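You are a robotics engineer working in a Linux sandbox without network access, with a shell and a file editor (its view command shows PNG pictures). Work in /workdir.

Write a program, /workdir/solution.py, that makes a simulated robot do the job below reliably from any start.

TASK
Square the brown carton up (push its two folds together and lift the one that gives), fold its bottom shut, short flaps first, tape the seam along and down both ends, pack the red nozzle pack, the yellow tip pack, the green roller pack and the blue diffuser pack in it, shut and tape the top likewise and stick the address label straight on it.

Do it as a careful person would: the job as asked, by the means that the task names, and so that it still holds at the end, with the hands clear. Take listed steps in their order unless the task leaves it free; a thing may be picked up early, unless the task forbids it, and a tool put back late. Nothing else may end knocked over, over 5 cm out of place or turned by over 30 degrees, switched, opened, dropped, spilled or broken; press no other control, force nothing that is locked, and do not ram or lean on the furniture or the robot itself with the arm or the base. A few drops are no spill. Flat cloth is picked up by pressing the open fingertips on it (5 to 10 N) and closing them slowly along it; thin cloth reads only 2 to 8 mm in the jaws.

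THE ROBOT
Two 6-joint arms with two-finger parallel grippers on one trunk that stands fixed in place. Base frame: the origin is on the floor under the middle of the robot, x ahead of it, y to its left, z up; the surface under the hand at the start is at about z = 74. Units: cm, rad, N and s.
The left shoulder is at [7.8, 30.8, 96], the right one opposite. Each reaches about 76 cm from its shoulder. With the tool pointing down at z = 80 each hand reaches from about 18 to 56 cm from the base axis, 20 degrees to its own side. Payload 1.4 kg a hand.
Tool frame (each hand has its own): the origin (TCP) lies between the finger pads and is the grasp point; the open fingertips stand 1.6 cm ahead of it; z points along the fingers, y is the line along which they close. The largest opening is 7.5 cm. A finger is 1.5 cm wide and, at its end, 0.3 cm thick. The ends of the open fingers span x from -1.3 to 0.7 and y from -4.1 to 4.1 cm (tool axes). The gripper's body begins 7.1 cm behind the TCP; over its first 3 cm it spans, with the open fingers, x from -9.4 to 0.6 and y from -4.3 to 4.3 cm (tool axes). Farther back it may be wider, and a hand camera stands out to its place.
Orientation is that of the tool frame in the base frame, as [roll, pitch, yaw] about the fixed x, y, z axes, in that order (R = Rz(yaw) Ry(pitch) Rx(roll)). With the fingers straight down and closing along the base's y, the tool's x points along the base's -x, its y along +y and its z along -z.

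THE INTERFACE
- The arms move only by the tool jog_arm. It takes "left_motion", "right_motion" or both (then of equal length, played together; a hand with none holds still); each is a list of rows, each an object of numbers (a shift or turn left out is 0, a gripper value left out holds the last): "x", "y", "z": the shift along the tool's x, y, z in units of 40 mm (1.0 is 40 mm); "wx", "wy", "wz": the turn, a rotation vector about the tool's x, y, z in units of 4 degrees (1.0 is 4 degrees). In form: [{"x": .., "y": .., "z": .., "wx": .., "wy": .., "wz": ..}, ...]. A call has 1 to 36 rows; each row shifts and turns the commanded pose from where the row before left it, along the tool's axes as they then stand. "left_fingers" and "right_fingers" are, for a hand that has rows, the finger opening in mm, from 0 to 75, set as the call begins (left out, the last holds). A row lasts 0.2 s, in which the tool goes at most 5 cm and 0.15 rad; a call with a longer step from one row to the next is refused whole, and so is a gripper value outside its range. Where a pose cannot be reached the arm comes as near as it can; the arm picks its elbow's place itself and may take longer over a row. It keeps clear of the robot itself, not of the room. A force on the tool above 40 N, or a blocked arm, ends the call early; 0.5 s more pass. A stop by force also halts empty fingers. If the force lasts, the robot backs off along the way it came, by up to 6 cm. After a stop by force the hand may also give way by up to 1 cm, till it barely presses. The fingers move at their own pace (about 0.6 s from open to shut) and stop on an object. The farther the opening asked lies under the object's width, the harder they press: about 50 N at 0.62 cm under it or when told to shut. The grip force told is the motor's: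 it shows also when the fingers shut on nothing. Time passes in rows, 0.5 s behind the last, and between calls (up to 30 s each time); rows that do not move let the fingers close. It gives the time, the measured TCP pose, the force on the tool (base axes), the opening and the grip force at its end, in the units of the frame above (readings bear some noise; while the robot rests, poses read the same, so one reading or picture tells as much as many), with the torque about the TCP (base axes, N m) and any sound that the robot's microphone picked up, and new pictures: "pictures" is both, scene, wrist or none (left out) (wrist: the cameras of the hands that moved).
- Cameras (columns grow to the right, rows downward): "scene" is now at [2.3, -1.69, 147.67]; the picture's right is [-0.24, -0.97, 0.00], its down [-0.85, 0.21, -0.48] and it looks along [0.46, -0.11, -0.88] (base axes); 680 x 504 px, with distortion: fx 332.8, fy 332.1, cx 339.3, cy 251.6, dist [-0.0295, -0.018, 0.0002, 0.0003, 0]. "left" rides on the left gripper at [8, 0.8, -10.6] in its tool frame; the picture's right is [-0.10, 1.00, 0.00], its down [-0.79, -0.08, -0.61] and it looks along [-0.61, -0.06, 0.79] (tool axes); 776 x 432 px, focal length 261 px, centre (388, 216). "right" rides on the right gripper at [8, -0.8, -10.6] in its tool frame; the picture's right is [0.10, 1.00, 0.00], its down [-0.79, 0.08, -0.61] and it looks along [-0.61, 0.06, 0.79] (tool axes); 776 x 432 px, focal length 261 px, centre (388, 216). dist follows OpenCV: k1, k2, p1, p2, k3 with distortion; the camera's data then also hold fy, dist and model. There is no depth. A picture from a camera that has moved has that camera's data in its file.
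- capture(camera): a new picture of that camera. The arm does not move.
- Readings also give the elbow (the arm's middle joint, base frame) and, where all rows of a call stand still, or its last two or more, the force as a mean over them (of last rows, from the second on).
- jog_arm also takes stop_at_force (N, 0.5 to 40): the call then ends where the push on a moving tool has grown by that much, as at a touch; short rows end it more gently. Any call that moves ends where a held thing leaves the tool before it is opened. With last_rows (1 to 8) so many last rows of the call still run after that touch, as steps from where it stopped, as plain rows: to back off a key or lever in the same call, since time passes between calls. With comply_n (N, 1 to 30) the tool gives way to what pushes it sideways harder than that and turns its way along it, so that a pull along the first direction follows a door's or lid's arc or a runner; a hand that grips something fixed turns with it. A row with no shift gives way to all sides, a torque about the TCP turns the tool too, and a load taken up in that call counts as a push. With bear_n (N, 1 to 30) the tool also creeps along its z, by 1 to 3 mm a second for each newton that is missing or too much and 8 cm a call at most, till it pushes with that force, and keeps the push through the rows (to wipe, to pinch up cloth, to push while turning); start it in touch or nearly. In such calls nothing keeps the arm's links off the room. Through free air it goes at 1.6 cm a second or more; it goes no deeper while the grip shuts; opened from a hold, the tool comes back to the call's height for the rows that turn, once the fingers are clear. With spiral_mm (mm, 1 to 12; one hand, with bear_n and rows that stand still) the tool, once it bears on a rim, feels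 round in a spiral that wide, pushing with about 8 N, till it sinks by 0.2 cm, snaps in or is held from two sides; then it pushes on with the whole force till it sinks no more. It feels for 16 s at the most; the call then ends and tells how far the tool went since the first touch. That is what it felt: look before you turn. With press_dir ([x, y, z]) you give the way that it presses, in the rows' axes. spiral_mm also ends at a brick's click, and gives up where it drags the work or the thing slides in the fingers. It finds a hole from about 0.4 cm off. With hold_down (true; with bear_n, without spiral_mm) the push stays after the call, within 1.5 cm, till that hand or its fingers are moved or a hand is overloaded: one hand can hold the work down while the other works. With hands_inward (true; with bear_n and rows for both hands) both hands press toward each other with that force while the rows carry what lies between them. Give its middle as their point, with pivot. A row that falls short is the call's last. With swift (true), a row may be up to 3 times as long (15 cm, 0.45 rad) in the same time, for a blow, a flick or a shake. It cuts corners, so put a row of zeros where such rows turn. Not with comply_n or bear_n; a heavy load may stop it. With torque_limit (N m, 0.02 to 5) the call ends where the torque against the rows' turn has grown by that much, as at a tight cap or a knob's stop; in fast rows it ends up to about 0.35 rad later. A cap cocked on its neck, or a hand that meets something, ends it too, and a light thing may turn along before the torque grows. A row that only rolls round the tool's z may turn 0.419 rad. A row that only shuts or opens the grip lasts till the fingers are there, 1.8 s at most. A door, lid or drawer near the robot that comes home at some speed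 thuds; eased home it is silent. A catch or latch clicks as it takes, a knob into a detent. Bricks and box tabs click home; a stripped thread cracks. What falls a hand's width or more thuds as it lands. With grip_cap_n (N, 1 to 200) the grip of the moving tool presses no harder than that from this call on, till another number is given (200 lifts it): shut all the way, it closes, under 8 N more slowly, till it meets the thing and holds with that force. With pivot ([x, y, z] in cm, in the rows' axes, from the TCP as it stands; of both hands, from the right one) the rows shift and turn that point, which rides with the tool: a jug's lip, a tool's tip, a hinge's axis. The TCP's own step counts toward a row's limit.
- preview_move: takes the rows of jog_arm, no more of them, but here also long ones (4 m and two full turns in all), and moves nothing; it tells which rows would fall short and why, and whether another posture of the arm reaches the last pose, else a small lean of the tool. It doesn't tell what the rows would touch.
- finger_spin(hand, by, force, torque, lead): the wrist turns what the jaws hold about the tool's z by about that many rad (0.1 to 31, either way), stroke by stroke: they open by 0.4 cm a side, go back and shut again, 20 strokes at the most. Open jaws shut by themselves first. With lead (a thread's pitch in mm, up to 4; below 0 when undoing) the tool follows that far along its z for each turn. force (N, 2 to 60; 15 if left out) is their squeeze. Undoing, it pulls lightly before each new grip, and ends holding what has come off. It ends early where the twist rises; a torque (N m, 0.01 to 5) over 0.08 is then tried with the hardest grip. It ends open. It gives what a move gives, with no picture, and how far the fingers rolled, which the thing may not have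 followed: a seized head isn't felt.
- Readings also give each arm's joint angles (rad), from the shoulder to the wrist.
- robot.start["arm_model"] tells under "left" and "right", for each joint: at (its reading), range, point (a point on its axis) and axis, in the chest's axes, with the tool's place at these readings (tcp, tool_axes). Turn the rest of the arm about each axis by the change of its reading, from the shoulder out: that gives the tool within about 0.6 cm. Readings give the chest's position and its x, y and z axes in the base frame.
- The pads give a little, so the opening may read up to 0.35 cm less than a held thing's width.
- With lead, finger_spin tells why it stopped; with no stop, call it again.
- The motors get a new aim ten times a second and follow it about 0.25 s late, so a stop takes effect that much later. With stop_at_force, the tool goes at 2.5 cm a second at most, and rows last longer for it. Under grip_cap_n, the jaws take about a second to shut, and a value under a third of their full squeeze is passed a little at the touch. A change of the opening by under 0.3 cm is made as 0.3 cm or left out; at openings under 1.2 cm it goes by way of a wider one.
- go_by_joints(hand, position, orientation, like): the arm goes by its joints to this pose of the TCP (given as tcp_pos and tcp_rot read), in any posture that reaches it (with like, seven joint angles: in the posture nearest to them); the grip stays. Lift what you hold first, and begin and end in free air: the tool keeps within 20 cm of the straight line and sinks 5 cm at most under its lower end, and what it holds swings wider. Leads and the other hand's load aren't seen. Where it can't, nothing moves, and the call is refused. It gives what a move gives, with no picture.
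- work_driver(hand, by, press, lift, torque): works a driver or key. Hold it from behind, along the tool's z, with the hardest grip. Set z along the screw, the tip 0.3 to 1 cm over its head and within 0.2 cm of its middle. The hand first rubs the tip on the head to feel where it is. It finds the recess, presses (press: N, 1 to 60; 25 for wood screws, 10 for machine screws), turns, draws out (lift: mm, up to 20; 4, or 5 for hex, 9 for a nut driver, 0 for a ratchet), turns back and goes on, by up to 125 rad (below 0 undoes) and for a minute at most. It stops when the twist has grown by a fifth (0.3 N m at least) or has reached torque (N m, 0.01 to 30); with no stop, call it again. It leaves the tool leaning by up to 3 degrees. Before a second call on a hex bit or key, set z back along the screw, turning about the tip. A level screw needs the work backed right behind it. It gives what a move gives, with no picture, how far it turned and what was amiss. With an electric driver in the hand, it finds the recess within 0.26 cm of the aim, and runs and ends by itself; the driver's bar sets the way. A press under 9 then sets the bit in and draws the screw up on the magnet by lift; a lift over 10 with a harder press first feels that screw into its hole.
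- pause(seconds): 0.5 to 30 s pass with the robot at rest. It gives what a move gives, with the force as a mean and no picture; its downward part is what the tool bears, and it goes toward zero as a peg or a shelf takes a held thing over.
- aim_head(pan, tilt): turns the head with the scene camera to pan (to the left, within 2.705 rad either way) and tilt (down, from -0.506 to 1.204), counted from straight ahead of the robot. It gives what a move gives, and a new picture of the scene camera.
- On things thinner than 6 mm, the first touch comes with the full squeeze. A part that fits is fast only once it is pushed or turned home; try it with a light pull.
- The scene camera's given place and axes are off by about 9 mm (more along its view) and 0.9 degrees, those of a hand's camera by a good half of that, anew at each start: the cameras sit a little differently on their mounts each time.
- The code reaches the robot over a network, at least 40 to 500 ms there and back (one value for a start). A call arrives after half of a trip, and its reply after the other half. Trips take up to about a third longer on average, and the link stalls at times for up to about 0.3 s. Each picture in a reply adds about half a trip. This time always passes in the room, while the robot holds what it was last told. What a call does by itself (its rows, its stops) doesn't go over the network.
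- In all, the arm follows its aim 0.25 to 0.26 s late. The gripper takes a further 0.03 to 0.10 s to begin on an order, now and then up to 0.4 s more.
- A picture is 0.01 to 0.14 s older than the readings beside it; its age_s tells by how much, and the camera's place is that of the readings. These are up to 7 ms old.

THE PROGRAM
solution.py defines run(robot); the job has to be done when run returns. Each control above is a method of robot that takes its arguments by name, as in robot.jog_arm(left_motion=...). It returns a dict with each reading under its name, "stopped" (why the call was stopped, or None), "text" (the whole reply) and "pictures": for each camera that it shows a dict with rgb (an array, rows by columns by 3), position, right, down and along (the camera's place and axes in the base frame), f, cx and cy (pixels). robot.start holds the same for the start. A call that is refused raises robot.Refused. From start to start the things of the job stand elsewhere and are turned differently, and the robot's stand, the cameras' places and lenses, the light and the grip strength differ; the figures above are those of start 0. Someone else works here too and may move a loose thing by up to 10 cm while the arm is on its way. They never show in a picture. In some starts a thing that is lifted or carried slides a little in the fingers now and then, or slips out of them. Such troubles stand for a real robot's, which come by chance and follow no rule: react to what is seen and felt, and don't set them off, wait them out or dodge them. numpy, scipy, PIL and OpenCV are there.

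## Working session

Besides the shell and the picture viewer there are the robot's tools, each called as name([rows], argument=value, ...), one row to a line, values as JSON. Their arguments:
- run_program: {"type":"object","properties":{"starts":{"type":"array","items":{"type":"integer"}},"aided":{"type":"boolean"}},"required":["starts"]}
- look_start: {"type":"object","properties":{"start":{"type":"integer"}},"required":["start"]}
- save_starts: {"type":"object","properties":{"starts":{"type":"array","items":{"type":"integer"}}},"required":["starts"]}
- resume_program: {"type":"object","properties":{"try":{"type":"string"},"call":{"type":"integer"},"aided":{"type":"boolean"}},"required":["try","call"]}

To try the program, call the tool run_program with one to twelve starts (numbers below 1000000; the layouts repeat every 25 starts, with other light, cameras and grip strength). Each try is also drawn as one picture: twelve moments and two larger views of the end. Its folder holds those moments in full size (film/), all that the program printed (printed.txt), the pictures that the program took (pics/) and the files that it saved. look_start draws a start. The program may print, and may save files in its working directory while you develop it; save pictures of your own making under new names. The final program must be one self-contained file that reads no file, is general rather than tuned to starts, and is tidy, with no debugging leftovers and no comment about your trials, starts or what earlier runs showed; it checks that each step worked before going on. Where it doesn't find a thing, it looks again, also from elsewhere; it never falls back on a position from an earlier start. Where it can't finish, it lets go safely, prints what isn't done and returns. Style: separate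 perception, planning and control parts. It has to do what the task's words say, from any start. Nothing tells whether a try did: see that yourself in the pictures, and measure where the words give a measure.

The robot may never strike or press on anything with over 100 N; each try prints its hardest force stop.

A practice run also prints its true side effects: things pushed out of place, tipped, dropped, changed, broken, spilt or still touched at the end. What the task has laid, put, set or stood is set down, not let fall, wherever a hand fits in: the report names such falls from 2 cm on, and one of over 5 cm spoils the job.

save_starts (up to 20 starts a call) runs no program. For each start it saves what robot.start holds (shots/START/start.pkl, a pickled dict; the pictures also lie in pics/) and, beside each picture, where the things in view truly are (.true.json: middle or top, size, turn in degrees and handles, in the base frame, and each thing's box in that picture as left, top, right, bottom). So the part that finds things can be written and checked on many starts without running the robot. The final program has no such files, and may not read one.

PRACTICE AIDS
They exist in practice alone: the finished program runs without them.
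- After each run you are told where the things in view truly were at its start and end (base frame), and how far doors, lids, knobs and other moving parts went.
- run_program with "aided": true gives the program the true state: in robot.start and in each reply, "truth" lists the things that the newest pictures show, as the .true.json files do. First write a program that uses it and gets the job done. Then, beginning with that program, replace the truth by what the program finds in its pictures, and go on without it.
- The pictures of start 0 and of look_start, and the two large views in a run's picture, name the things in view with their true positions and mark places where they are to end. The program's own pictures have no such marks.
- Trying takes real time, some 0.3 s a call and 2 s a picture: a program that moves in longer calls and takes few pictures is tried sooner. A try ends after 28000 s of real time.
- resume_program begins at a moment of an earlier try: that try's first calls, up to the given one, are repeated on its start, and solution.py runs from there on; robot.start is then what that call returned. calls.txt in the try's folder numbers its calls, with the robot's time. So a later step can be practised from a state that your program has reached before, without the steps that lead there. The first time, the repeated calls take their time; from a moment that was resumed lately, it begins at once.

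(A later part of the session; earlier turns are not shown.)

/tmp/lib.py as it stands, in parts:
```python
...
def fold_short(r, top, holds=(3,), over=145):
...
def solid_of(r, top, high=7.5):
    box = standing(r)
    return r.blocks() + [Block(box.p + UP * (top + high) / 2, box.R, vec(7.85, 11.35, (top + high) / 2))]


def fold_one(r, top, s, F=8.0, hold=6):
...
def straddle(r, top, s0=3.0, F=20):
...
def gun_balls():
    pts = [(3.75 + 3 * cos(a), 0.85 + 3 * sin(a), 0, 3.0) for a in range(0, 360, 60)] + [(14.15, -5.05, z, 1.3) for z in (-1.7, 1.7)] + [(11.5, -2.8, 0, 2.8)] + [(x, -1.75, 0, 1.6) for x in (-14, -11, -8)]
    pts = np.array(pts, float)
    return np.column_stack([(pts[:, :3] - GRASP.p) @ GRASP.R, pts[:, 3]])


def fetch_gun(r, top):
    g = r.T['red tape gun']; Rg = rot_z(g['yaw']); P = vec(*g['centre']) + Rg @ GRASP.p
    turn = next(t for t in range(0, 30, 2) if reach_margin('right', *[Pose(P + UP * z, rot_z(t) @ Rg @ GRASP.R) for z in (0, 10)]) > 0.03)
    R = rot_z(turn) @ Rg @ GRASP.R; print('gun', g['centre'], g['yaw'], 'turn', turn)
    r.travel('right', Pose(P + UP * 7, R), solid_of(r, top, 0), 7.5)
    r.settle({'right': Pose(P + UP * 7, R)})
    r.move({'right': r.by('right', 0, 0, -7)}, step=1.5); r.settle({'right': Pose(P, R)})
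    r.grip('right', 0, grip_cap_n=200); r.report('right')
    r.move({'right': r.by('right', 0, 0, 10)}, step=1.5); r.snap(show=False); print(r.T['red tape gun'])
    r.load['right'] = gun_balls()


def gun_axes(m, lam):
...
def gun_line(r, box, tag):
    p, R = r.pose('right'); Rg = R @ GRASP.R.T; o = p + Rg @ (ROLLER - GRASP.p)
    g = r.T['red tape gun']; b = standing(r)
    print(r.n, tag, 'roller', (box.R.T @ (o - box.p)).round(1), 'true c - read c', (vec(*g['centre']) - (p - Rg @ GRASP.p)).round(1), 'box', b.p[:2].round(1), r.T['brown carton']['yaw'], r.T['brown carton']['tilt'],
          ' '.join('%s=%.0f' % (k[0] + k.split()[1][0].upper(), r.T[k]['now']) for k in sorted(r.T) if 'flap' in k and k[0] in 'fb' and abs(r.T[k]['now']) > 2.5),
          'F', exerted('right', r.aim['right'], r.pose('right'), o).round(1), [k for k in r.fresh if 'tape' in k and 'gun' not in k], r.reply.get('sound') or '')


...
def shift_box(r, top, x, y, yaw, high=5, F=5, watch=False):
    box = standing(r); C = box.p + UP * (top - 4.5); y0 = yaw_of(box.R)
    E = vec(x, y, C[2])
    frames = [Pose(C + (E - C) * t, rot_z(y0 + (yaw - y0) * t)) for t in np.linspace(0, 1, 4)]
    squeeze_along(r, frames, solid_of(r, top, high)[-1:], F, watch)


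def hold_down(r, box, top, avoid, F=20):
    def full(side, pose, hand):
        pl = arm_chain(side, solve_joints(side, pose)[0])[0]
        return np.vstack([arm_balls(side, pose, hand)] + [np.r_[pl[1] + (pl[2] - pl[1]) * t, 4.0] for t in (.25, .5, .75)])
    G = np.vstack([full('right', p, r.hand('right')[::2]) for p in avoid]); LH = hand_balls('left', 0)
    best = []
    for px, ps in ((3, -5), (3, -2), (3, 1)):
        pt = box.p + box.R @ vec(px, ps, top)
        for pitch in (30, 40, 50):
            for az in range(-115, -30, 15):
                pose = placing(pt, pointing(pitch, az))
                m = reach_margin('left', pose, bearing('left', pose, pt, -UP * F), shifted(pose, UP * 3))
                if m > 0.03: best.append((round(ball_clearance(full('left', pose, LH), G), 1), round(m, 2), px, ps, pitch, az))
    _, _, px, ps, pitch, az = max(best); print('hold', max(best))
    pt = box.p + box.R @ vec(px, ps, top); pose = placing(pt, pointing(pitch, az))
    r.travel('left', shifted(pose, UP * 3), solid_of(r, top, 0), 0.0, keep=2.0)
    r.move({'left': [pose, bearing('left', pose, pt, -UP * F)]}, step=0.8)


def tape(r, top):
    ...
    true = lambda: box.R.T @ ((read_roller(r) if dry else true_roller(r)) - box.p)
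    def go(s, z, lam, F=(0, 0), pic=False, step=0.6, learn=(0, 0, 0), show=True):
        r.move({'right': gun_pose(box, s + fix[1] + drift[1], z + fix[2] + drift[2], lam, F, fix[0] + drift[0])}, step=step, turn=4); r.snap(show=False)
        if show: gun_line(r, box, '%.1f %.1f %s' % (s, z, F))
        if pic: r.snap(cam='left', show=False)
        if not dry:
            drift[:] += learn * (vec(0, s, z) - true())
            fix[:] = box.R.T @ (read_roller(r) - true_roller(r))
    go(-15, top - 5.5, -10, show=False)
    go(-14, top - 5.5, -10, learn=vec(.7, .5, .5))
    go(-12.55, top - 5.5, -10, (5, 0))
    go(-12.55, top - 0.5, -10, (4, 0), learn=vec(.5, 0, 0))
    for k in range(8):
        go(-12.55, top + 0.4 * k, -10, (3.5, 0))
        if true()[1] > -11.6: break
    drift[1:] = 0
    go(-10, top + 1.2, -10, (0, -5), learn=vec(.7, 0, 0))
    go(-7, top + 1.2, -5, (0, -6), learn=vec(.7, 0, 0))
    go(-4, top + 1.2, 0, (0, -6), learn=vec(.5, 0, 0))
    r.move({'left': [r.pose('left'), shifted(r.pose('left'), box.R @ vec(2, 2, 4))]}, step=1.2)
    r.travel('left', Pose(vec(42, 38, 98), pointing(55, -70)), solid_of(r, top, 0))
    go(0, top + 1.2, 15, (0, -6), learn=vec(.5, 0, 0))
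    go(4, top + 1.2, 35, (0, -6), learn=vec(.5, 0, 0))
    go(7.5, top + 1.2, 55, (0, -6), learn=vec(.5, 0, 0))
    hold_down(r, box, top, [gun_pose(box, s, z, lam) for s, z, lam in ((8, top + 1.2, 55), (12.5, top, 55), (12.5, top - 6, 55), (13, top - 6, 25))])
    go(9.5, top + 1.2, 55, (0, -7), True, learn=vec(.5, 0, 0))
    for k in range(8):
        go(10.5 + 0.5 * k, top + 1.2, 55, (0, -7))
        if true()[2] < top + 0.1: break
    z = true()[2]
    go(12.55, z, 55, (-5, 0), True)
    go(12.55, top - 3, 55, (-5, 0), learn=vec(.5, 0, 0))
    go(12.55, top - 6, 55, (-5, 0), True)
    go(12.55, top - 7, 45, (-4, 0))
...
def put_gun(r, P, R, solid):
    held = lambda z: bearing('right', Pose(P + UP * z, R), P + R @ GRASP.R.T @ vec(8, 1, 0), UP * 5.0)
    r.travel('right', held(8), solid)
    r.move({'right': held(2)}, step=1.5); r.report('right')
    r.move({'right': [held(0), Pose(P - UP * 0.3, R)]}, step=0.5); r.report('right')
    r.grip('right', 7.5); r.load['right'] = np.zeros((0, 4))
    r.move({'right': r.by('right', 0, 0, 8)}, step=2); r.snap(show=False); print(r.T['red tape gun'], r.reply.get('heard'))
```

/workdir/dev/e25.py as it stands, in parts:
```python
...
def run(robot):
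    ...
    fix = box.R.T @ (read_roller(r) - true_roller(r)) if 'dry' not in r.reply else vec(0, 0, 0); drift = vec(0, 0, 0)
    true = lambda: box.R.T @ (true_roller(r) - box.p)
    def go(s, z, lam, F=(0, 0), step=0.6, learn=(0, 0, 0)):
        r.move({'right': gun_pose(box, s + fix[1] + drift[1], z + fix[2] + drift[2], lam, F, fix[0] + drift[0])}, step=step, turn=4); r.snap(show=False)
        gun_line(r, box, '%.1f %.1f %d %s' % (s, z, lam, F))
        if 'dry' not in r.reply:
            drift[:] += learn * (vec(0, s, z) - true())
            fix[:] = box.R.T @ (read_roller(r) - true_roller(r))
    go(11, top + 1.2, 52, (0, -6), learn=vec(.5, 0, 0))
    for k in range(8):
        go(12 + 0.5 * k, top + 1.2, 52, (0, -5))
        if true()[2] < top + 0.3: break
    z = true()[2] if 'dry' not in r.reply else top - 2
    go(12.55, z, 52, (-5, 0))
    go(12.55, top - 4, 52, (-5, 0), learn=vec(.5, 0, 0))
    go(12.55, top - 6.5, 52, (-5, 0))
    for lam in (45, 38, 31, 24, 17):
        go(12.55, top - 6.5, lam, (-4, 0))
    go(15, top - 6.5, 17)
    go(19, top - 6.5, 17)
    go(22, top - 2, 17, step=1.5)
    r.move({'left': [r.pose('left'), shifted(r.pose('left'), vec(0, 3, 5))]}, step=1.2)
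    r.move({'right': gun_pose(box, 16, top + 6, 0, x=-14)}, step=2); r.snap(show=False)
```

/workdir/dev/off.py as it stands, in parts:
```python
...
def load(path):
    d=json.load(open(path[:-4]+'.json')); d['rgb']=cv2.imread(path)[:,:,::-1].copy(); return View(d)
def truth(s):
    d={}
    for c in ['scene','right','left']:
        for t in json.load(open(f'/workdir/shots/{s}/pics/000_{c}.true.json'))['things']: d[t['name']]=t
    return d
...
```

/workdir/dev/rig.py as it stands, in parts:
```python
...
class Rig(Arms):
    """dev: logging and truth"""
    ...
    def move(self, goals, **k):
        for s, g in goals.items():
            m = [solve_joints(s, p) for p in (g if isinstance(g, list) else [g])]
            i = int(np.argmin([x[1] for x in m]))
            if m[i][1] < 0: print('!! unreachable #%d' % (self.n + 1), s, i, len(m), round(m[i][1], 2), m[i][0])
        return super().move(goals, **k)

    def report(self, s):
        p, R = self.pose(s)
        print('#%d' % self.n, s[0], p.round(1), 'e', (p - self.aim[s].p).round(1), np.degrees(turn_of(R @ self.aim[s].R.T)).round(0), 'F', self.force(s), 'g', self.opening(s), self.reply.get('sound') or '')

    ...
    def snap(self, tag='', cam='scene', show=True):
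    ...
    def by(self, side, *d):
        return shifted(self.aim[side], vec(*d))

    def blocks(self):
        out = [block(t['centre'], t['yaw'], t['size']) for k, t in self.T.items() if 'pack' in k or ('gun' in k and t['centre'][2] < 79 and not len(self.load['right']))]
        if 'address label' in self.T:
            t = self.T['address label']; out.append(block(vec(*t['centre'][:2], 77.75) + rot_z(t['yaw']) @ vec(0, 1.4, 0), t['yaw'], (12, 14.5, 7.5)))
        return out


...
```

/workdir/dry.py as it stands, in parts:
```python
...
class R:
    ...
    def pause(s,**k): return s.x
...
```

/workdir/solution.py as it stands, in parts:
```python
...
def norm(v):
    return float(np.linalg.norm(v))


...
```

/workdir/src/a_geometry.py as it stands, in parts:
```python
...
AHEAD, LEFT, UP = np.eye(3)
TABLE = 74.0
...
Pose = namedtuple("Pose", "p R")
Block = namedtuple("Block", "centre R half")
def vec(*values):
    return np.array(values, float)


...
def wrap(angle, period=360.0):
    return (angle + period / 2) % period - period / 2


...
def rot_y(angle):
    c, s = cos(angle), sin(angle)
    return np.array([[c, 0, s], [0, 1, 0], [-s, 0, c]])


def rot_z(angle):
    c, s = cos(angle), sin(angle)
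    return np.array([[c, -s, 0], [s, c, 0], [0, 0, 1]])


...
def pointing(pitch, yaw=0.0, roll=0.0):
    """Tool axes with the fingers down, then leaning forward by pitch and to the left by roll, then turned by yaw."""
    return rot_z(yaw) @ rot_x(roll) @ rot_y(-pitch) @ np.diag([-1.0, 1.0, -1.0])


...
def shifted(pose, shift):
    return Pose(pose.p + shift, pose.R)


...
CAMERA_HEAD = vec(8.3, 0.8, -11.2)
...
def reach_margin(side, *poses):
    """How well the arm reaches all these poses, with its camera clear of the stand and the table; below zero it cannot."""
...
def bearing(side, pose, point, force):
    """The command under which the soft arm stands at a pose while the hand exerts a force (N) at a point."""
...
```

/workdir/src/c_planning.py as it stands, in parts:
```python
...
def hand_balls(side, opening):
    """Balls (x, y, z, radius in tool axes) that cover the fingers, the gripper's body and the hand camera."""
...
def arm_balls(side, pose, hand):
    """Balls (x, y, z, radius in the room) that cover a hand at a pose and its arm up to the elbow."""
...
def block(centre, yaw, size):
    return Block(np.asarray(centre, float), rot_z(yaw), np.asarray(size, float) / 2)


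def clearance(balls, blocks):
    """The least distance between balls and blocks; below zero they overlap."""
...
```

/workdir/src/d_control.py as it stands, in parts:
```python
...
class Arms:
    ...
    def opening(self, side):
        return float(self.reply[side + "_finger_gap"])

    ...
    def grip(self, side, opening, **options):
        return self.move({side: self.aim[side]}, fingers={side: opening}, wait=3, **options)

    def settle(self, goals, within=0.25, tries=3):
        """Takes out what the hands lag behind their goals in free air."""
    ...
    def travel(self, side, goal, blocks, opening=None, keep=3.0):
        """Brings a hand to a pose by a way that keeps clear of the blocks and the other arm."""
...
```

```bash
cd /workdir && cat > dev/s_pack.py <<'E'


def walls_of(box, high=17.85):
    return [Block(box.p + box.R @ vec(x, y, high / 2), box.R, vec(a, b, high / 2)) for x, y, a, b in ((7.67, 0, 0.2, 11.3), (-7.67, 0, 0.2, 11.3), (0, 11.15, 7.8, 0.2), (0, -11.15, 7.8, 0.2))]


def pack_one(r, name, across, level):
    box = standing(r); t = r.T[name]; size = t['size']; c = vec(*t['centre'][:2], 76.4)
    others = [block(k['centre'], k['yaw'], k['size']) for n, k in r.T.items() if 'pack' in n and n != name]
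    long = t['yaw'] + (90 if size[1] > size[0] else 0); length, width = max(size[:2]), min(size[:2])
    solid = [Block(box.p + UP * 9, box.R, vec(7.85, 11.35, 9))]
    best = []
    for az in (long, long + 180) + ((long + 90, long + 270) if length < 5 else ()):
        for pitch in (25, 30, 38, 45):
            pose = Pose(c + rot_z(az) @ vec(max(length / 2 - 3.2, 0), 0, 0), pointing(pitch, az))
            m = reach_margin('left', pose, shifted(pose, UP * 6))
            room = clearance(arm_balls('left', pose, hand_balls('left', 7.5)), others + solid)
            best.append((round(min(m, 0.15, room / 10) - 0.002 * abs(pitch - 38), 3), pitch, az, pose))
    m, pitch, az, pose = max(best, key=lambda b: b[0]); print(name, size, m, pitch, az)
    r.travel('left', shifted(pose, UP * 5), r.blocks() + solid, 7.5)
    r.settle({'left': shifted(pose, UP * 5)})
    r.move({'left': r.by('left', 0, 0, -5)}, step=1.5); r.grip('left', 0, grip_cap_n=15); r.report('left')
    r.load['left'] = np.array([np.r_[pose.R.T @ (c - UP * 0.9 + rot_z(az) @ vec(d, 0, 0) - pose.p), width / 2] for d in (-length / 4, length / 4)])
    r.move({'left': r.by('left', 0, 0, 6)}, step=2)
    R = pointing(np.clip(pitch, 35, 42), -90)
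    at = lambda x, z, lean=0: Pose(box.p + box.R @ vec(x, -6.2, z), box.R @ rot_y(-lean) @ R)
    way = [at(0, 22), at(0, level + 7.5), at(across, level + 6.5, 8 * np.sign(across)), at(across, level + 3.5, 8 * np.sign(across))]
    print('room', [round(clearance(arm_balls('left', p, hand_balls('left', width + 0.8)), walls_of(box)), 1) for p in way], reach_margin('left', *way))
    r.travel('left', way[0], others + solid, keep=2.0); r.settle({'left': way[0]}); r.snap(show=False); r.snap(cam='left', show=False)
    r.move({'left': way[1:]}, step=1.2, turn=3); r.report('left'); r.snap(show=False); r.snap(cam='left', show=False); print(r.T[name]['centre'], r.T[name]['tilt'], standing(r).p)
    r.grip('left', r.opening('left') + 0.9); r.load['left'] = np.zeros((0, 4)); print(r.reply.get('heard'))
    r.move({'left': way[-2::-1]}, step=1.5, turn=4); r.snap(show=False); r.snap(cam='left', show=False); print(r.T[name]['centre'], r.T[name]['tilt'], r.T[name]['yaw'], standing(r).p)


def standing(r):
    i = r.T['left wall']; j = r.T.get('right wall', r.T['back wall'])
    if 'dry' in r.reply and 'BOX' in globals(): return BOX
    c = r.T['brown carton']; R = rot_z(wrap(c['yaw'] + 90, 180))
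    if 'right wall' not in r.fresh or 'left wall' not in r.fresh:
        return Pose(vec(*c['centre'][:2], TABLE) + R @ vec(7.67 if c['centre'][2] > 83 else -7.67, 0, 0), R)
    p = (vec(*i['centre']) + j['centre']) / 2
    return Pose(vec(p[0], p[1], TABLE), R)
E
cat > dev/e27.py <<'E'
BOX = Pose(vec(43.9, -3.2, 74), np.eye(3))
def run(robot):
    r = Rig(robot)
    r.pause(0.5); r.snap(show=False)
    solid = [block((43.9, -3.2, 83), 0, (15.7, 22.7, 18))]
    r.travel('right', Pose(vec(25, -42, 98), pointing(10, -30)), solid)
    r.travel('left', Pose(vec(25, 45, 100), pointing(10, 30)), solid); r.snap(show=False); r.snap(cam='left', show=False)
    print({k: t['centre'] for k, t in r.T.items() if 'pack' in k})
    for name, across, level in (('red nozzle pack', -3.3, 0), ('yellow tip pack', 4.0, 0), ('green roller pack', -3.3, 3.0), ('blue diffuser pack', 4.0, 2.8)):
        pack_one(r, name, across, level)
    r.travel('left', Pose(vec(25, 45, 100), pointing(10, 30)), solid); r.snap(show=False)
E
cat dev/s_fold.py dev/s_clamp.py dev/s_tape.py dev/s_roll2.py dev/s_pack.py > /tmp/lib.py; ./mk.sh /tmp/lib.py dev/e27.py; tail -2 runs/067_start5/calls.txt; python3 - <<'E'
import pickle
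T={}
for run in ('024','036','040','050','064','065','067'):
    try:
        for n,t in pickle.load(open('/workdir/runs/%s_start5/truth.pkl'%run,'rb')): T.update({x['name']:x for x in t if 'pack' in x['name']})
    except Exception as e: print(run,e)
print(T)
E
./dry.py 5 67 2>&1 | tail -30
```

```text
297 532.2 s jog_arm
298 532.5 s capture
024 [Errno 2] No such file or directory: '/workdir/runs/024_start5/truth.pkl'
{'red nozzle pack': {'name': 'red nozzle pack', 'centre': [46.7, 44.9, 75.5], 'size': [8.0, 5.4, 3.0], 'yaw': 2.0, 'tilt': 0, 'foot_top_z': [74.0, 77.0]}, 'yellow tip pack': {'name': 'yellow tip pack', 'centre': [56.4, 34.1, 75.4], 'size': [6.2, 4.2, 2.8], 'yaw': -1.0, 'tilt': 0, 'foot_top_z': [74.0, 76.8]}, 'green roller pack': {'name': 'green roller pack', 'centre': [36.5, 44.6, 75.6], 'size': [4.6, 4.6, 3.2], 'yaw': -177.0, 'tilt': 0, 'foot_top_z': [74.0, 77.2]}, 'blue diffuser pack': {'name': 'blue diffuser pack', 'centre': [55.5, 44.7, 75.5], 'size': [7.2, 3.6, 3.0], 'yaw': -175.0, 'tilt': 0, 'foot_top_z': [74.0, 77.0]}}
{'red nozzle pack': [46.7, 44.9, 75.5], 'yellow tip pack': [56.4, 34.1, 75.4], 'green roller pack': [36.5, 44.6, 75.6], 'blue diffuser pack': [55.5, 44.7, 75.5]}
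red nozzle pack [8.0, 5.4, 3.0] 0.134 30 2.0
#9 l [47.5 44.9 76.4] e [-0. -0. -0.] [0. 0. 0.] F [-4.   0.1  1.4] g 0.0 
room [np.float64(4.6), np.float64(1.4), np.float64(-0.2), np.float64(-0.2)] 0.06388929715698548
#14 l [40.6 -9.4 77.5] e [ 0. -0.  0.] [0. 0. 0.] F [-4.   0.1  1.4] g 0.0 
[46.7, 44.9, 75.5] 0 [43.9 -3.2 74. ]
None
[46.7, 44.9, 75.5] 0 2.0 [43.9 -3.2 74. ]
yellow tip pack [6.2, 4.2, 2.8] 0.15 38 -1.0
#23 l [56.4 34.1 76.4] e [ 0. -0.  0.] [0. 0. 0.] F [-4.   0.1  1.4] g 0.0 
room [np.float64(4.6), np.float64(1.7), np.float64(-0.2), np.float64(-0.2)] 0.14036220294440938
#28 l [47.9 -9.4 77.5] e [ 0. -0.  0.] [0. 0. 0.] F [-4.   0.1  1.4] g 0.0 
[56.4, 34.1, 75.4] 0 [43.9 -3.2 74. ]
None
[56.4, 34.1, 75.4] 0 -1.0 [43.9 -3.2 74. ]
green roller pack [4.6, 4.6, 3.2] 0.15 38 3.0
#37 l [36.5 44.6 76.4] e [ 0. -0.  0.] [0. 0. 0.] F [-4.   0.1  1.4] g 0.0 
room [np.float64(4.6), np.float64(1.7), np.float64(-0.0), np.float64(-0.0)] 0.14036220294440938
#42 l [40.6 -9.4 80.5] e [ 0. -0.  0.] [0. 0. 0.] F [-4.   0.1  1.4] g 0.0 
[36.5, 44.6, 75.6] 0 [43.9 -3.2 74. ]
None
[36.5, 44.6, 75.6] 0 -177.0 [43.9 -3.2 74. ]
blue diffuser pack [7.2, 3.6, 3.0] 0.134 30 5.0
#51 l [55.9 44.7 76.4] e [ 0. -0. -0.] [0. 0. 0.] F [-4.   0.1  1.4] g 0.0 
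room [np.float64(4.6), np.float64(1.8), np.float64(-0.2), np.float64(-0.2)] 0.06388929715698548
#56 l [47.9 -9.4 80.3] e [-0. -0.  0.] [0. 0. 0.] F [-4.   0.1  1.4] g 0.0 
[55.5, 44.7, 75.5] 0 [43.9 -3.2 74. ]
None
[55.5, 44.7, 75.5] 0 -175.0 [43.9 -3.2 74. ]
```

```bash
cd /workdir && sed -i "s/-3.3, 0)/-3.0, 0)/; s/4.0, 0)/3.8, 0)/; s/-3.3, 3.0)/-3.0, 3.0)/; s/4.0, 2.8)/3.8, 2.8)/" dev/e27.py && sed -i 's/8 \* np.sign/10 * np.sign/g' dev/s_pack.py && python3 - <<'E'
s=open('/workdir/dev/e27.py').read().replace("    r.pause(0.5)","    r.T.update({'red nozzle pack': {'centre': [46.7, 44.9, 75.5], 'size': [8.0, 5.4, 3.0], 'yaw': 2.0, 'tilt': 0}, 'yellow tip pack': {'centre': [56.4, 34.1, 75.4], 'size': [6.2, 4.2, 2.8], 'yaw': -1.0, 'tilt': 0}, 'green roller pack': {'centre': [36.5, 44.6, 75.6], 'size': [4.6, 4.6, 3.2], 'yaw': -177.0, 'tilt': 0}, 'blue diffuser pack': {'centre': [55.5, 44.7, 75.5], 'size': [7.2, 3.6, 3.0], 'yaw': -175.0, 'tilt': 0}})\n    r.pause(0.5)")
open('/workdir/dev/e27.py','w').write(s)
E
cat dev/s_fold.py dev/s_clamp.py dev/s_tape.py dev/s_roll2.py dev/s_pack.py > /tmp/lib.py; ./mk.sh /tmp/lib.py dev/e27.py; ./dry.py 5 67 2>&1 | grep -E '!!|rror|Trouble|room'
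```

```text
room [np.float64(4.6), np.float64(1.4), np.float64(0.1), np.float64(0.1)] 0.06388929715698548
room [np.float64(4.6), np.float64(1.7), np.float64(-0.2), np.float64(-0.2)] 0.14036220294440938
room [np.float64(4.6), np.float64(1.7), np.float64(0.4), np.float64(0.4)] 0.14036220294440938
room [np.float64(4.6), np.float64(1.8), np.float64(0.2), np.float64(0.2)] 0.06388929715698548
```

resume_program(try="067_start5", call=297, aided=true)

```text
start 5: the program ran to its end; ended at 663 s after 71 calls; force stops 0; side effects: none; picture: runs/068_start5/film.png
truly, at the start (base frame, cm): brown carton middle [43.0, -13.4, 74.2], turned -96.0 degrees; red nozzle pack middle [39.0, 21.1, 75.5], turned -96.0 degrees; brown carton inside top [38.5, -13.0, 81.8], turned -96.0 degrees; yellow tip pack middle [34.0, 10.4, 75.4], turned -117.0 degrees; green roller pack middle [51.1, 8.7, 75.6], turned 92.0 degrees; blue diffuser pack middle [47.7, 25.8, 75.5], turned -115.0 degrees; address label middle [67.2, 13.6, 81.5], turned -99.0 degrees; brown carton left bottom flap middle [34.9, -9.1, 74.8], turned to 0.0 degrees (shut 90.0, open 0.0); brown carton front bottom flap middle [34.1, -12.5, 74.2], turned to 0.0 degrees (shut 90.0, open 0.0); brown carton left wall middle [43.3, -9.9, 74.8], turned to 2.0 degrees (shut 90.0, open 0.0); brown carton back bottom flap middle [32.7, -27.5, 75.1], turned to 0.0 degrees (shut 90.0, open 0.0); brown carton back wall middle [41.5, -28.3, 75.1], turned to 178.0 degrees (shut 90.0, open 0.0); brown carton left top flap middle [51.8, -10.7, 74.8], turned to 0.0 degrees (shut 90.0, open 0.0); brown carton front top flap middle [51.8, -14.3, 74.2], turned to 0.0 degrees (shut 90.0, open 0.0); brown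 carton back top flap middle [50.4, -29.2, 75.1], turned to 0.0 degrees (shut 90.0, open 0.0); red tape gun middle [56.8, -42.5, 76.9], turned 15.0 degrees
truly, at the end (base frame, cm): brown carton middle [50.8, -3.6, 79.2], turned -91.0 degrees; red nozzle pack middle [39.9, -7.7, 76.2], turned -86.0 degrees; green roller pack middle [41.3, 37.1, 75.6], turned -176.0 degrees; blue diffuser pack middle [46.1, -8.8, 79.0], turned 91.0 degrees; address label middle [67.2, 13.6, 81.5], turned -99.0 degrees; brown carton right top flap middle [43.0, -14.5, 87.7], turned to -0.0 degrees (shut 90.0, open 0.0); brown carton right wall middle [43.0, -14.5, 79.2], turned to 91.5 degrees (shut 90.0, open 0.0); red tape gun middle [54.8, -40.6, 76.9], turned 40.0 degrees; brown carton back top flap middle [35.5, -3.0, 88.1], turned to 1.2 degrees (shut 90.0, open 0.0); brown carton left top flap middle [43.3, 7.9, 87.7], turned to -0.0 degrees (shut 90.0, open 0.0); brown carton right bottom flap middle [43.1, -10.6, 74.5], turned to 89.7 degrees (shut 90.0, open 0.0); brown carton back wall middle [35.5, -3.0, 79.2], turned to 88.5 degrees (shut 90.0, open 0.0)
truly, parts that move: brown carton left bottom flap turns from 90 (shut) to 0 (open) degrees: 0 at the start, 0 to 90 on the way, 89.7 at the end; brown carton front bottom flap turns from 90 (shut) to 0 (open) degrees: 0 at the start, 0 to 90.2 on the way, 90 at the end; brown carton left wall turns from 90 (shut) to 0 (open) degrees: 2 at the start, 2 to 91.5 on the way, 91.5 at the end; brown carton back bottom flap turns from 90 (shut) to 0 (open) degrees: 0 at the start, 0 to 90.3 on the way, 90 at the end; brown carton back wall turns from 90 (shut) to 0 (open) degrees: 178 at the start, 88.5 to 178 on the way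, 88.5 at the end; brown carton left top flap turns from 90 (shut) to 0 (open) degrees: 0 at the start, 0 to 0 on the way, -0 at the end; brown carton front top flap turns from 90 (shut) to 0 (open) degrees: 0 at the start, -0.2 to 0 on the way, -0.1 at the end; brown carton back top flap turns from 90 (shut) to 0 (open) degrees: 0 at the start, 0 to 1.3 on the way, 1.2 at the end
{'yellow tip pack': [56.4, 34.1, 75.4], 'red nozzle pack': [46.7, 44.9, 75.5], 'green roller pack': [36.5, 44.6, 75.6], 'blue diffuser pack': [55.5, 44.7, 75.5]}
red nozzle pack [8.0, 5.4, 3.0] 0.134 30 2.0
#11 l [47.8 44.9 76.5] e [-0.3  0.1  0.1] [0. 0. 0.] F [ 0.5 -0.5  0.4] g 5.59 
room [np.float64(4.6), np.float64(1.4), np.float64(0.1), np.float64(0.1)] 0.05302246408174701
#17 l [40.9 -9.8 78.3] e [ 0.  -0.2  0.8] [-0. -0.  0.] F [-0.7 -0.1  2.7] g 5.4 
[40.4, -7.7, 76.7] 12 [43.63 -3.5  74.  ]
None
[39.9, -7.7, 76.2] 0 -86.0 [43.05 -3.3  74.  ]
yellow tip pack [6.2, 4.2, 2.8] 0.15 38 -1.0
#27 l [56.8 34.2 76.5] e [-0.2  0.2  0. ] [0. 0. 0.] F [-0.4  0.3  1.2] g 4.29 
room [np.float64(4.6), np.float64(1.7), np.float64(-0.2), np.float64(-0.2)] 0.1811620679414562
#33 l [46.5 -9.6 78.1] e [-0.2  0.   0.6] [0. 1. 0.] F [-4.2  4.9  3.5] g 4.18 
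[46.3, -8.3, 76.3] 7 [43.13 -3.47 74.  ]
None
[46.5, -8.3, 76.1] 0 -87.0 [43.15 -3.3  74.  ]
green roller pack [4.6, 4.6, 3.2] 0.15 38 3.0
#42 l [36.2 44.7 76.4] e [-0.3  0.1 -0.1] [0. 0. 0.] F [ 0.6 -0.1 -1.1] g 0.0 
room [np.float64(4.6), np.float64(1.7), np.float64(0.4), np.float64(0.4)] 0.17519904216309357
#48 l [40.  -9.4 80.4] e [-0.   0.  -0.1] [ 0. -0. -0.] F [-0.1  0.5  0.2] g 0.0 
[41.3, 37.1, 75.6] 0 [43.15 -3.3  74.  ]
None
[41.3, 37.1, 75.6] 0 -176.0 [43.15 -3.3  74.  ]
blue diffuser pack [7.2, 3.6, 3.0] 0.15 38 5.0
#57 l [55.9 44.8 76.4] e [-0.   0.1  0. ] [0. 0. 0.] F [ 0.  -0.5 -0.2] g 3.55 
room [np.float64(4.6), np.float64(1.7), np.float64(0.1), np.float64(0.1)] 0.17519904216309357
#63 l [46.6 -9.8 80.7] e [-0.2 -0.3  0.4] [-0.  0.  0.] F [ 0.3 -0.1  1.3] g 3.55 
[46.3, -8.8, 79.2] 8 [43.15 -3.3  74.  ]
None
[46.1, -8.8, 79.0] 0 91.0 [43.15 -3.3  74.  ]
```

```bash
cd /workdir && cat > dev/reach7.py <<'E'
exec(open('/workdir/src/a_geometry.py').read()); exec(open('/workdir/src/c_planning.py').read())
exec(open('/workdir/dev/s_pack.py').read())
def at(box,x,z,lean,pitch):
    R=rot_y(-lean)@pointing(pitch,-90)
    y=11.0-2.0-(R@CAMERA_HEAD)[1]
    return Pose(box.p+box.R@vec(x,y,z),box.R@R),y
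for yaw in (-20,0,20):
  for x in (40,43,47):
    out=''
    for y in (-8,-4,0,4):
        box=Pose(vec(x,y,74),rot_z(yaw))
        for ac,lean in ((-2.5,-4),(4.3,14)):
            p=next((p for p in range(8,45,2) if reach_margin('left',at(box,ac,6.5,lean,p)[0],at(box,ac,9.5,lean,p+6)[0])>0.03),99)
            out+=' %2d(%.1f)'%(p,at(box,ac,6.5,lean,p)[1])
        out+=' |'
    print(yaw,x,out)
E
python3 dev/reach7.py
```

```text
-20 40   8(-0.8)  8(-0.8) |  8(-0.8)  8(-0.8) |  8(-0.8)  8(-0.8) |  8(-0.8)  8(-0.8) |
-20 43  14(-1.8)  8(-0.8) |  8(-0.8)  8(-0.8) |  8(-0.8)  8(-0.8) |  8(-0.8)  8(-0.8) |
-20 47  36(-4.3) 32(-4.0) | 16(-2.1)  8(-0.8) |  8(-0.8)  8(-0.8) |  8(-0.8)  8(-0.8) |
0 40   8(-0.8)  8(-0.8) |  8(-0.8)  8(-0.8) |  8(-0.8)  8(-0.8) |  8(-0.8)  8(-0.8) |
0 43  16(-2.1) 12(-1.4) |  8(-0.8)  8(-0.8) |  8(-0.8)  8(-0.8) |  8(-0.8)  8(-0.8) |
0 47  28(-3.6) 26(-3.4) | 16(-2.1) 12(-1.4) |  8(-0.8)  8(-0.8) |  8(-0.8)  8(-0.8) |
20 40   8(-0.8)  8(-0.8) |  8(-0.8)  8(-0.8) |  8(-0.8)  8(-0.8) |  8(-0.8)  8(-0.8) |
20 43  16(-2.1) 14(-1.8) |  8(-0.8)  8(-0.8) |  8(-0.8)  8(-0.8) |  8(-0.8)  8(-0.8) |
20 47  26(-3.4) 26(-3.4) | 18(-2.4) 16(-2.1) |  8(-0.8)  8(-0.8) |  8(-0.8)  8(-0.8) |
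```

```bash
cd /workdir && python3 - <<'E'
s=open('dev/s_pack.py').read()
a=s.index("def pack_one"); b=s.index("def standing")
s=s[:a]+'''def pack_one(r, name, across, lean, level):
    box = standing(r); solid = [Block(box.p + UP * 9, box.R, vec(7.85, 11.35, 9))]
    for look in range(3):
        t = r.T[name]; size = t['size']; c = vec(*t['centre'][:2], 76.4)
        others = [block(k['centre'], k['yaw'], k['size']) for n, k in r.T.items() if 'pack' in n and n != name]
        long = t['yaw']; length, width = size[:2]
        best = []
        for az in (long, long + 180) + ((long + 90, long + 270) if length < 5 else ()):
            for pitch in (15, 22, 30, 38, 45):
                pose = Pose(c + rot_z(az) @ vec(length / 2 - 1.6, 0, 0), pointing(pitch, az))
                m = reach_margin('left', pose, shifted(pose, UP * 6))
                room = clearance(arm_balls('left', pose, hand_balls('left', 7.5)), others + solid)
                best.append((round(min(m, 0.1, room / 10) - 0.002 * abs(pitch - 22), 3), pitch, az, pose))
        m, pitch, az, pose = max(best, key=lambda b: b[0]); print(name, size, m, pitch, az)
        r.travel('left', shifted(pose, UP * 5), r.blocks() + solid, 7.5)
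        r.settle({'left': shifted(pose, UP * 5)}); r.snap(cam='left', show=False)
        if norm(vec(*r.T[name]['centre']) - t['centre']) < 0.5: break
    r.move({'left': r.by('left', 0, 0, -5)}, step=1.5); r.grip('left', 0, grip_cap_n=20); r.report('left')
    r.load['left'] = np.array([np.r_[pose.R.T @ (c - UP * 0.9 + rot_z(az) @ vec(d, 0, 0) - pose.p), width / 2] for d in (-length / 4, length / 4)])
    r.move({'left': r.by('left', 0, 0, 6)}, step=2)
    def at(x, z, lean, pitch, room):
        R = rot_y(-lean) @ pointing(pitch, -90)
        return Pose(box.p + box.R @ vec(x, 9.0 - room - (R @ CAMERA_HEAD)[1], z), box.R @ R)
    way = [at(0, 22, 0, 36, 1.8), at(0, 11.5, 0, 36, 1.8), at(across, level + 6.5, lean, 12, 0.5), at(across, level + 3.6, lean, 12, 0.3)]
    print('room', [round(float(clearance(arm_balls('left', p, hand_balls('left', width + 0.8)), walls_of(box))), 1) for p in way], reach_margin('left', *way))
    r.travel('left', way[0], others + solid, keep=2.0); r.settle({'left': way[0]}); r.snap(show=False); r.snap(cam='left', show=False)
    r.move({'left': way[1:]}, step=1.2, turn=4); r.report('left'); r.snap(cam='left', show=False); print(r.T[name]['centre'], r.T[name]['tilt'], standing(r).p)
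    r.grip('left', r.opening('left') + 0.9); r.load['left'] = np.zeros((0, 4))
    r.move({'left': way[-2::-1]}, step=1.5, turn=5); r.snap(show=False); r.snap(cam='left', show=False); print(r.T[name]['centre'], r.T[name]['tilt'], r.T[name]['yaw'], standing(r).p)


'''+s[b:]
open('dev/s_pack.py','w').write(s)
s=open('dev/e27.py').read()
a=s.index("    for name, across")
s=s[:a]+'''    for name, across, lean, level in (('red nozzle pack', -2.7, -7, 0), ('yellow tip pack', 4.0, 12, 0), ('green roller pack', -2.9, -7, 3.0), ('blue diffuser pack', 4.0, 12, 2.8)):
        pack_one(r, name, across, lean, level)
    r.travel('left', Pose(vec(25, 45, 100), pointing(10, 30)), solid); r.snap(show=False)
    fold_short(r, 9.85, holds=(15,), over=143)
    fold_one(r, 10.2, 'left'); fold_one(r, 10.2, 'right')
'''
open('dev/e27.py','w').write(s)
E
grep -n "fold_one\|fold_short" dev/e1[5-9].py dev/e2[0-4].py | head; cat dev/s_fold.py dev/s_clamp.py dev/s_tape.py dev/s_roll2.py dev/s_pack.py > /tmp/lib.py; ./mk.sh /tmp/lib.py dev/e27.py; ./dry.py 5 67 2>&1 | grep -E '!!|rror|Trouble|room'; grep -n "^def run" -A12 runs/050_start5/solution.py runs/042_start5/solution.py | cut -c1-200
```

```text
dev/e17.py:5:    fold_one(r, 17.6, 'right')
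dev/e17.py:6:    fold_one(r, 17.6, 'left')
room [4.7, 1.8, 0.3, 0.3] 0.09389056088635901
room [4.7, 1.8, 0.1, 0.1] 0.09389056088635901
room [4.7, 1.8, 0.5, 0.3] 0.08117549517035212
room [4.7, 1.8, 0.4, 0.3] 0.09389056088635901
runs/050_start5/solution.py:598:def run(robot):
runs/050_start5/solution.py-599-    r = Rig(robot)
runs/050_start5/solution.py-600-    r.pause(0.5); r.snap()
runs/050_start5/solution.py-601-    home = dict(r.aim)
runs/050_start5/solution.py-602-    fold_one(r, 17.6, 'right')
runs/050_start5/solution.py-603-    fold_one(r, 17.6, 'left')
runs/050_start5/solution.py-604-    r.travel('right', Pose(vec(40, -35, 98), pointing(20, 30)), solid_of(r, 17.6, 5))
runs/050_start5/solution.py-605-    r.snap()
runs/050_start5/solution.py-606-    straddle(r, 17.6)
runs/050_start5/solution.py-607-    fetch_gun(r, 17.6)
runs/050_start5/solution.py-608-    box = standing(r)
runs/050_start5/solution.py-609-    r.travel('right', gun_pose(box, -16, 13, -10), solid_of(r, 17.6, 0)); r.snap(show=False); gun_line(r, box, 'ready')
--
runs/042_start5/solution.py:530:def run(robot):
runs/042_start5/solution.py-531-    r = Rig(robot)
runs/042_start5/solution.py-532-    r.pause(0.5); r.snap()
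runs/042_start5/solution.py-533-    r.move({s:[shifted(Pose(r.aim[s].p,pointing(10)),UP*3.5),shifted(Pose(r.aim[s].p,pointing(10)),UP*3.5-LEFT*INWARD[s]*7)] for s in SIDES})
runs/042_start5/solution.py-534-    fold_short(r,17.25,(15,))
runs/042_start5/solution.py-535-    fold_long(r,17.6,(25,))
```

```bash
cd /workdir && python3 - <<'E'
s=open('dev/s_tape.py').read()
s=s.replace("avoid, F=20","avoid, F=15").replace("((3, -5), (3, -2), (3, 1))","((3.5, -3), (3.5, -1), (3.5, 1))")
s=s.replace("    r.move({'left': [pose, bearing('left', pose, pt, -UP * F)]}, step=0.8)","    for f in (F / 2, F): r.move({'left': bearing('left', pose, pt, -UP * f)}, step=1.0)")
a=s.index("    go(9.5, top")
s=s[:a]+'''    go(11, top + 1.2, 52, (0, -6), learn=vec(.5, 0, 0))
    for k in range(8):
        go(12 + 0.5 * k, top + 1.2, 52, (0, -5))
        if true()[2] < top + 0.3: break
    z = true()[2] if not dry else top - 2
    go(12.55, z, 52, (-5, 0))
    go(12.55, top - 4, 52, (-5, 0), learn=vec(.5, 0, 0))
    go(12.55, top - 7, 52, (-5, 0))
    for lam in (40, 32, 24, 17):
        go(12.55, top - 7, lam, (-4, 0))
        if r.log[-1][2].get('heard') == 'snap': break
    go(15.5, top - 6, lam)
    r.move({'left': [r.pose('left'), shifted(r.pose('left'), vec(0, 3, 5))]}, step=1.2)
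    r.travel('left', Pose(vec(42, 38, 98), pointing(55, -70)), solid_of(r, top, 0))
'''
s=s.replace("top - 5.5","top - 6.5").replace("55, (0, -6)","52, (0, -6)")
open('dev/s_tape.py','w').write(s)
s=open('dev/s_fold.py').read().replace("r.reply.get('sound') or ''","r.log[-1][2].get('heard') or ''").replace("    r.load['right'] = gun_balls()\n","    r.load['right'] = gun_balls()\n    return P, R\n")
open('dev/s_fold.py','w').write(s)
s=open('dev/e27.py').read().replace("fold_one(r, 10.2, 'left'); fold_one(r, 10.2, 'right')","""fold_one(r, 10.2, 'right'); fold_one(r, 10.2, 'left')
    shift_box(r, 10.2, 44, -7, 57, F=7)
    if 'dry' in r.reply: globals()['BOX'] = Pose(vec(44, -7, 74), rot_z(57))
    straddle(r, 10.2)
    P, R = fetch_gun(r, 10.2)
    tape(r, 10.45)
    put_gun(r, P, R, solid_of(r, 10.45, 0))
    r.travel('right', Pose(vec(25, -42, 98), pointing(10, -30)), solid_of(r, 10.45, 0)); r.snap()""")
open('dev/e27.py','w').write(s)
E
cat dev/s_fold.py dev/s_clamp.py dev/s_tape.py dev/s_roll2.py dev/s_pack.py > /tmp/lib.py; ./mk.sh /tmp/lib.py dev/e27.py; ./dry.py 5 67 2>&1 | grep -E '!!|rror|Trouble|room|Hold|^hold'
```

```text
room [4.7, 1.8, 0.3, 0.3] 0.09389056088635901
room [4.7, 1.8, 0.1, 0.1] 0.09389056088635901
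room [4.7, 1.8, 0.5, 0.3] 0.08117549517035212
room [4.7, 1.8, 0.4, 0.3] 0.09389056088635901
left (0.196, np.float64(0.26), 4.0, Hold(pitch=-10, lean=40))
right (np.float64(0.008999999999999998), 0.08, 1.2, Hold(pitch=40, lean=24))
hold (np.float64(5.2), 0.05, 3.5, -1, 50, -115)
```

resume_program(try="067_start5", call=297, aided=true)

```text
start 5: the program ran to its end; ended at 926 s after 215 calls; force stops 0; side effects: none; picture: runs/069_start5/film.png
truly, at the start (base frame, cm): brown carton middle [43.0, -13.4, 74.2], turned -96.0 degrees; red nozzle pack middle [39.0, 21.1, 75.5], turned -96.0 degrees; brown carton inside top [38.5, -13.0, 81.8], turned -96.0 degrees; yellow tip pack middle [34.0, 10.4, 75.4], turned -117.0 degrees; green roller pack middle [51.1, 8.7, 75.6], turned 92.0 degrees; blue diffuser pack middle [47.7, 25.8, 75.5], turned -115.0 degrees; address label middle [67.2, 13.6, 81.5], turned -99.0 degrees; brown carton left bottom flap middle [34.9, -9.1, 74.8], turned to 0.0 degrees (shut 90.0, open 0.0); brown carton front bottom flap middle [34.1, -12.5, 74.2], turned to 0.0 degrees (shut 90.0, open 0.0); brown carton left wall middle [43.3, -9.9, 74.8], turned to 2.0 degrees (shut 90.0, open 0.0); brown carton back bottom flap middle [32.7, -27.5, 75.1], turned to 0.0 degrees (shut 90.0, open 0.0); brown carton back wall middle [41.5, -28.3, 75.1], turned to 178.0 degrees (shut 90.0, open 0.0); brown carton left top flap middle [51.8, -10.7, 74.8], turned to 0.0 degrees (shut 90.0, open 0.0); brown carton front top flap middle [51.8, -14.3, 74.2], turned to 0.0 degrees (shut 90.0, open 0.0); brown carton back top flap middle [50.4, -29.2, 75.1], turned to 0.0 degrees (shut 90.0, open 0.0); red tape gun middle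 [56.8, -42.5, 76.9], turned 15.0 degrees
truly, at the end (base frame, cm): brown carton middle [49.9, -0.9, 79.2], turned -38.0 degrees; address label middle [67.2, 13.6, 81.5], turned -99.0 degrees; red tape gun middle [54.5, -40.4, 76.9], turned 44.0 degrees; brown carton back wall middle [40.1, -12.7, 79.2], turned to 88.6 degrees (shut 90.0, open 0.0); brown carton back top flap middle [42.5, -9.7, 84.3], turned to 90.5 degrees (shut 90.0, open 0.0); brown carton right top flap middle [50.9, -11.3, 83.6], turned to 94.1 degrees (shut 90.0, open 0.0); brown carton left wall middle [36.2, 0.1, 79.2], turned to 91.4 degrees (shut 90.0, open 0.0); brown carton left top flap middle [39.1, -2.3, 83.3], turned to 98.9 degrees (shut 90.0, open 0.0); label feeder middle [69.8, 13.2, 77.7], turned -99.0 degrees; brown carton back bottom flap middle [42.5, -9.7, 74.2], turned to 90.0 degrees (shut 90.0, open 0.0); brown carton right wall middle [53.8, -13.7, 79.2], turned to 91.4 degrees (shut 90.0, open 0.0); brown carton front top flap middle [47.5, -3.9, 84.3], turned to 90.5 degrees (shut 90.0, open 0.0)
truly, parts that move: brown carton left bottom flap turns from 90 (shut) to 0 (open) degrees: 0 at the start, 0 to 89.8 on the way, 89.7 at the end; brown carton front bottom flap turns from 90 (shut) to 0 (open) degrees: 0 at the start, 0 to 90.1 on the way, 90 at the end; brown carton left wall turns from 90 (shut) to 0 (open) degrees: 2 at the start, 2 to 91.5 on the way, 91.4 at the end; brown carton back bottom flap turns from 90 (shut) to 0 (open) degrees: 0 at the start, 0 to 90.1 on the way, 90 at the end; brown carton back wall turns from 90 (shut) to 0 (open) degrees: 178 at the start, 88.5 to 178 on the way, 88.6 at the end; brown carton left top flap turns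 from 90 (shut) to 0 (open) degrees: 0 at the start, -5.3 to 162.7 on the way, 98.9 at the end; brown carton front top flap turns from 90 (shut) to 0 (open) degrees: 0 at the start, -0.1 to 90.6 on the way, 90.5 at the end; brown carton back top flap turns from 90 (shut) to 0 (open) degrees: 0 at the start, -0.6 to 90.7 on the way, 90.5 at the end
1.5  0.3] lam 19 roll -0 yaw 1 box [45.  -6.8] -38.0 90 bB=90 bT=91 fB=90 fT=90 F [ 0.7 -0.4 -5.9]  rip, rip, rip
179 4.0 11.6 (0, -6) true [-0.8  4.  11.6] off [ 0.5 -1.4  0.9] lam 39 roll 1 yaw 1 box [45.  -6.8] -38.0 90 bB=90 bT=91 fB=90 fT=90 F [ 0.2 -0.5 -5.1]  rip, rip
181 7.5 11.6 (0, -6) true [ 0.3  7.6 11.6] off [ 0.6 -1.2  1.3] lam 57 roll 0 yaw 1 box [45.  -6.8] -38.0 90 bB=90 bT=91 fB=90 fT=90 F [ 1.4 -1.3 -5.9]  rip, rip
hold (np.float64(4.5), 0.22, 3.5, -3, 50, -100)
186 11.0 11.6 (0, -6) true [ 0.3 10.6 11.6] off [ 0.7 -1.2  1.4] lam 57 roll -0 yaw 1 box [45.  -6.8] -38.0 90 bB=90 bT=90 fB=90 fT=90 F [ 1.1 -1.  -6.3]  rip
188 12.0 11.6 (0, -5) true [ 0.4 13.1  9.7] off [ 0.8 -0.9  1. ] lam 54 roll 0 yaw 2 box [45.  -6.8] -38.0 90 bB=90 bT=90 fB=90 fT=90 F [ 1.3 -1.9 -3.5]  
190 12.6 9.7 (-5, 0) true [-0.9  9.6 11.8] off [ 0.  -1.4  1.3] lam 61 roll -0 yaw -2 box [45.  -6.8] -38.0 90 bB=90 bT=90 fB=90 fT=90 F [ 0.3 -3.7 -2.1]  rip
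192 12.6 6.4 (-5, 0) true [-0.8  7.5 11.6] off [ 0.6 -0.8  1.6] lam 68 roll -0 yaw -4 box [45.  -6.8] -38.0 90 bB=90 bT=90 fB=90 fT=90 F [ 0.2 -1.5 -6.5]  rip
194 12.6 3.4 (-5, 0) true [-0.4  6.2 11.6] off [ 0.5 -0.8  2.2] lam 73 roll -2 yaw -3 box [45.  -6.8] -38.0 90 bB=90 bT=90 fB=90 fT=90 F [  0.1  -1.6 -11. ]  rip
196 12.6 3.4 (-4, 0) true [ 1.3  4.7 11.7] off [ 0.1 -1.4  2.1] lam 61 roll -6 yaw -4 box [45.  -6.8] -38.0 90 bB=90 bT=90 fB=90 fT=90 F [  0.1   1.4 -11.1]  rip
198 12.6 3.4 (-4, 0) true [ 2.7  4.7 11.8] off [-0.2 -1.7  1.8] lam 51 roll -9 yaw -5 box [45.  -6.8] -38.0 90 bB=90 bT=91 fB=90 fT=90 F [  2.2   0.4 -11.3]  
200 12.6 3.4 (-4, 0) true [ 5.1  5.5 11.8] off [-0.3 -1.7  1.3] lam 41 roll -12 yaw -5 box [45.2 -6.9] -38.0 90 bB=90 bT=90 fB=90 fT=90 F [ 0.7  1.2 -9. ]  
202 12.6 3.4 (-4, 0) true [ 6.7  6.5 12.1] off [-0.3 -1.7  1. ] lam 33 roll -14 yaw -4 box [45.  -6.8] -38.0 90 bB=90 bT=90 fB=90 fT=90 F [  4.1  -0.9 -10.8]  
204 15.5 4.4 (0, 0) true [ 2.3 15.7  4.7] off [-0.2 -1.7  0.2] lam 21 roll -2 yaw 0 box [45.2 -6.9] -38.0 90 bB=90 bT=90 fB=90 fT=90 F [ 2.3 -1.2 -3.7]  snap
#209 r [ 52.4 -45.9  78.8] e [-1.1 -0.5 -1.8] [-2.  4.  0.] F [-0.1  0.2 -3.6] g 2.18 
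#210 r [ 51.9 -46.1  76.2] e [ 0.4 -0.5  0.3] [-1.  0.  0.] F [-0.1  0.4  1.2] g 2.18 
{'name': 'red tape gun', 'centre': [54.5, -40.4, 76.9], 'size': [30.7, 12.5, 5.8], 'yaw': 44.0, 'tilt': 0, 'foot_top_z': [74.0, 79.8], 'handles': [[49.0, -48.2, 76.9]]} None
  #215  ([49.9, -0.9, 79.2], -38.0, 90) bB=90 bT=90 fT=90 lT=99 th=91 rT=94
```

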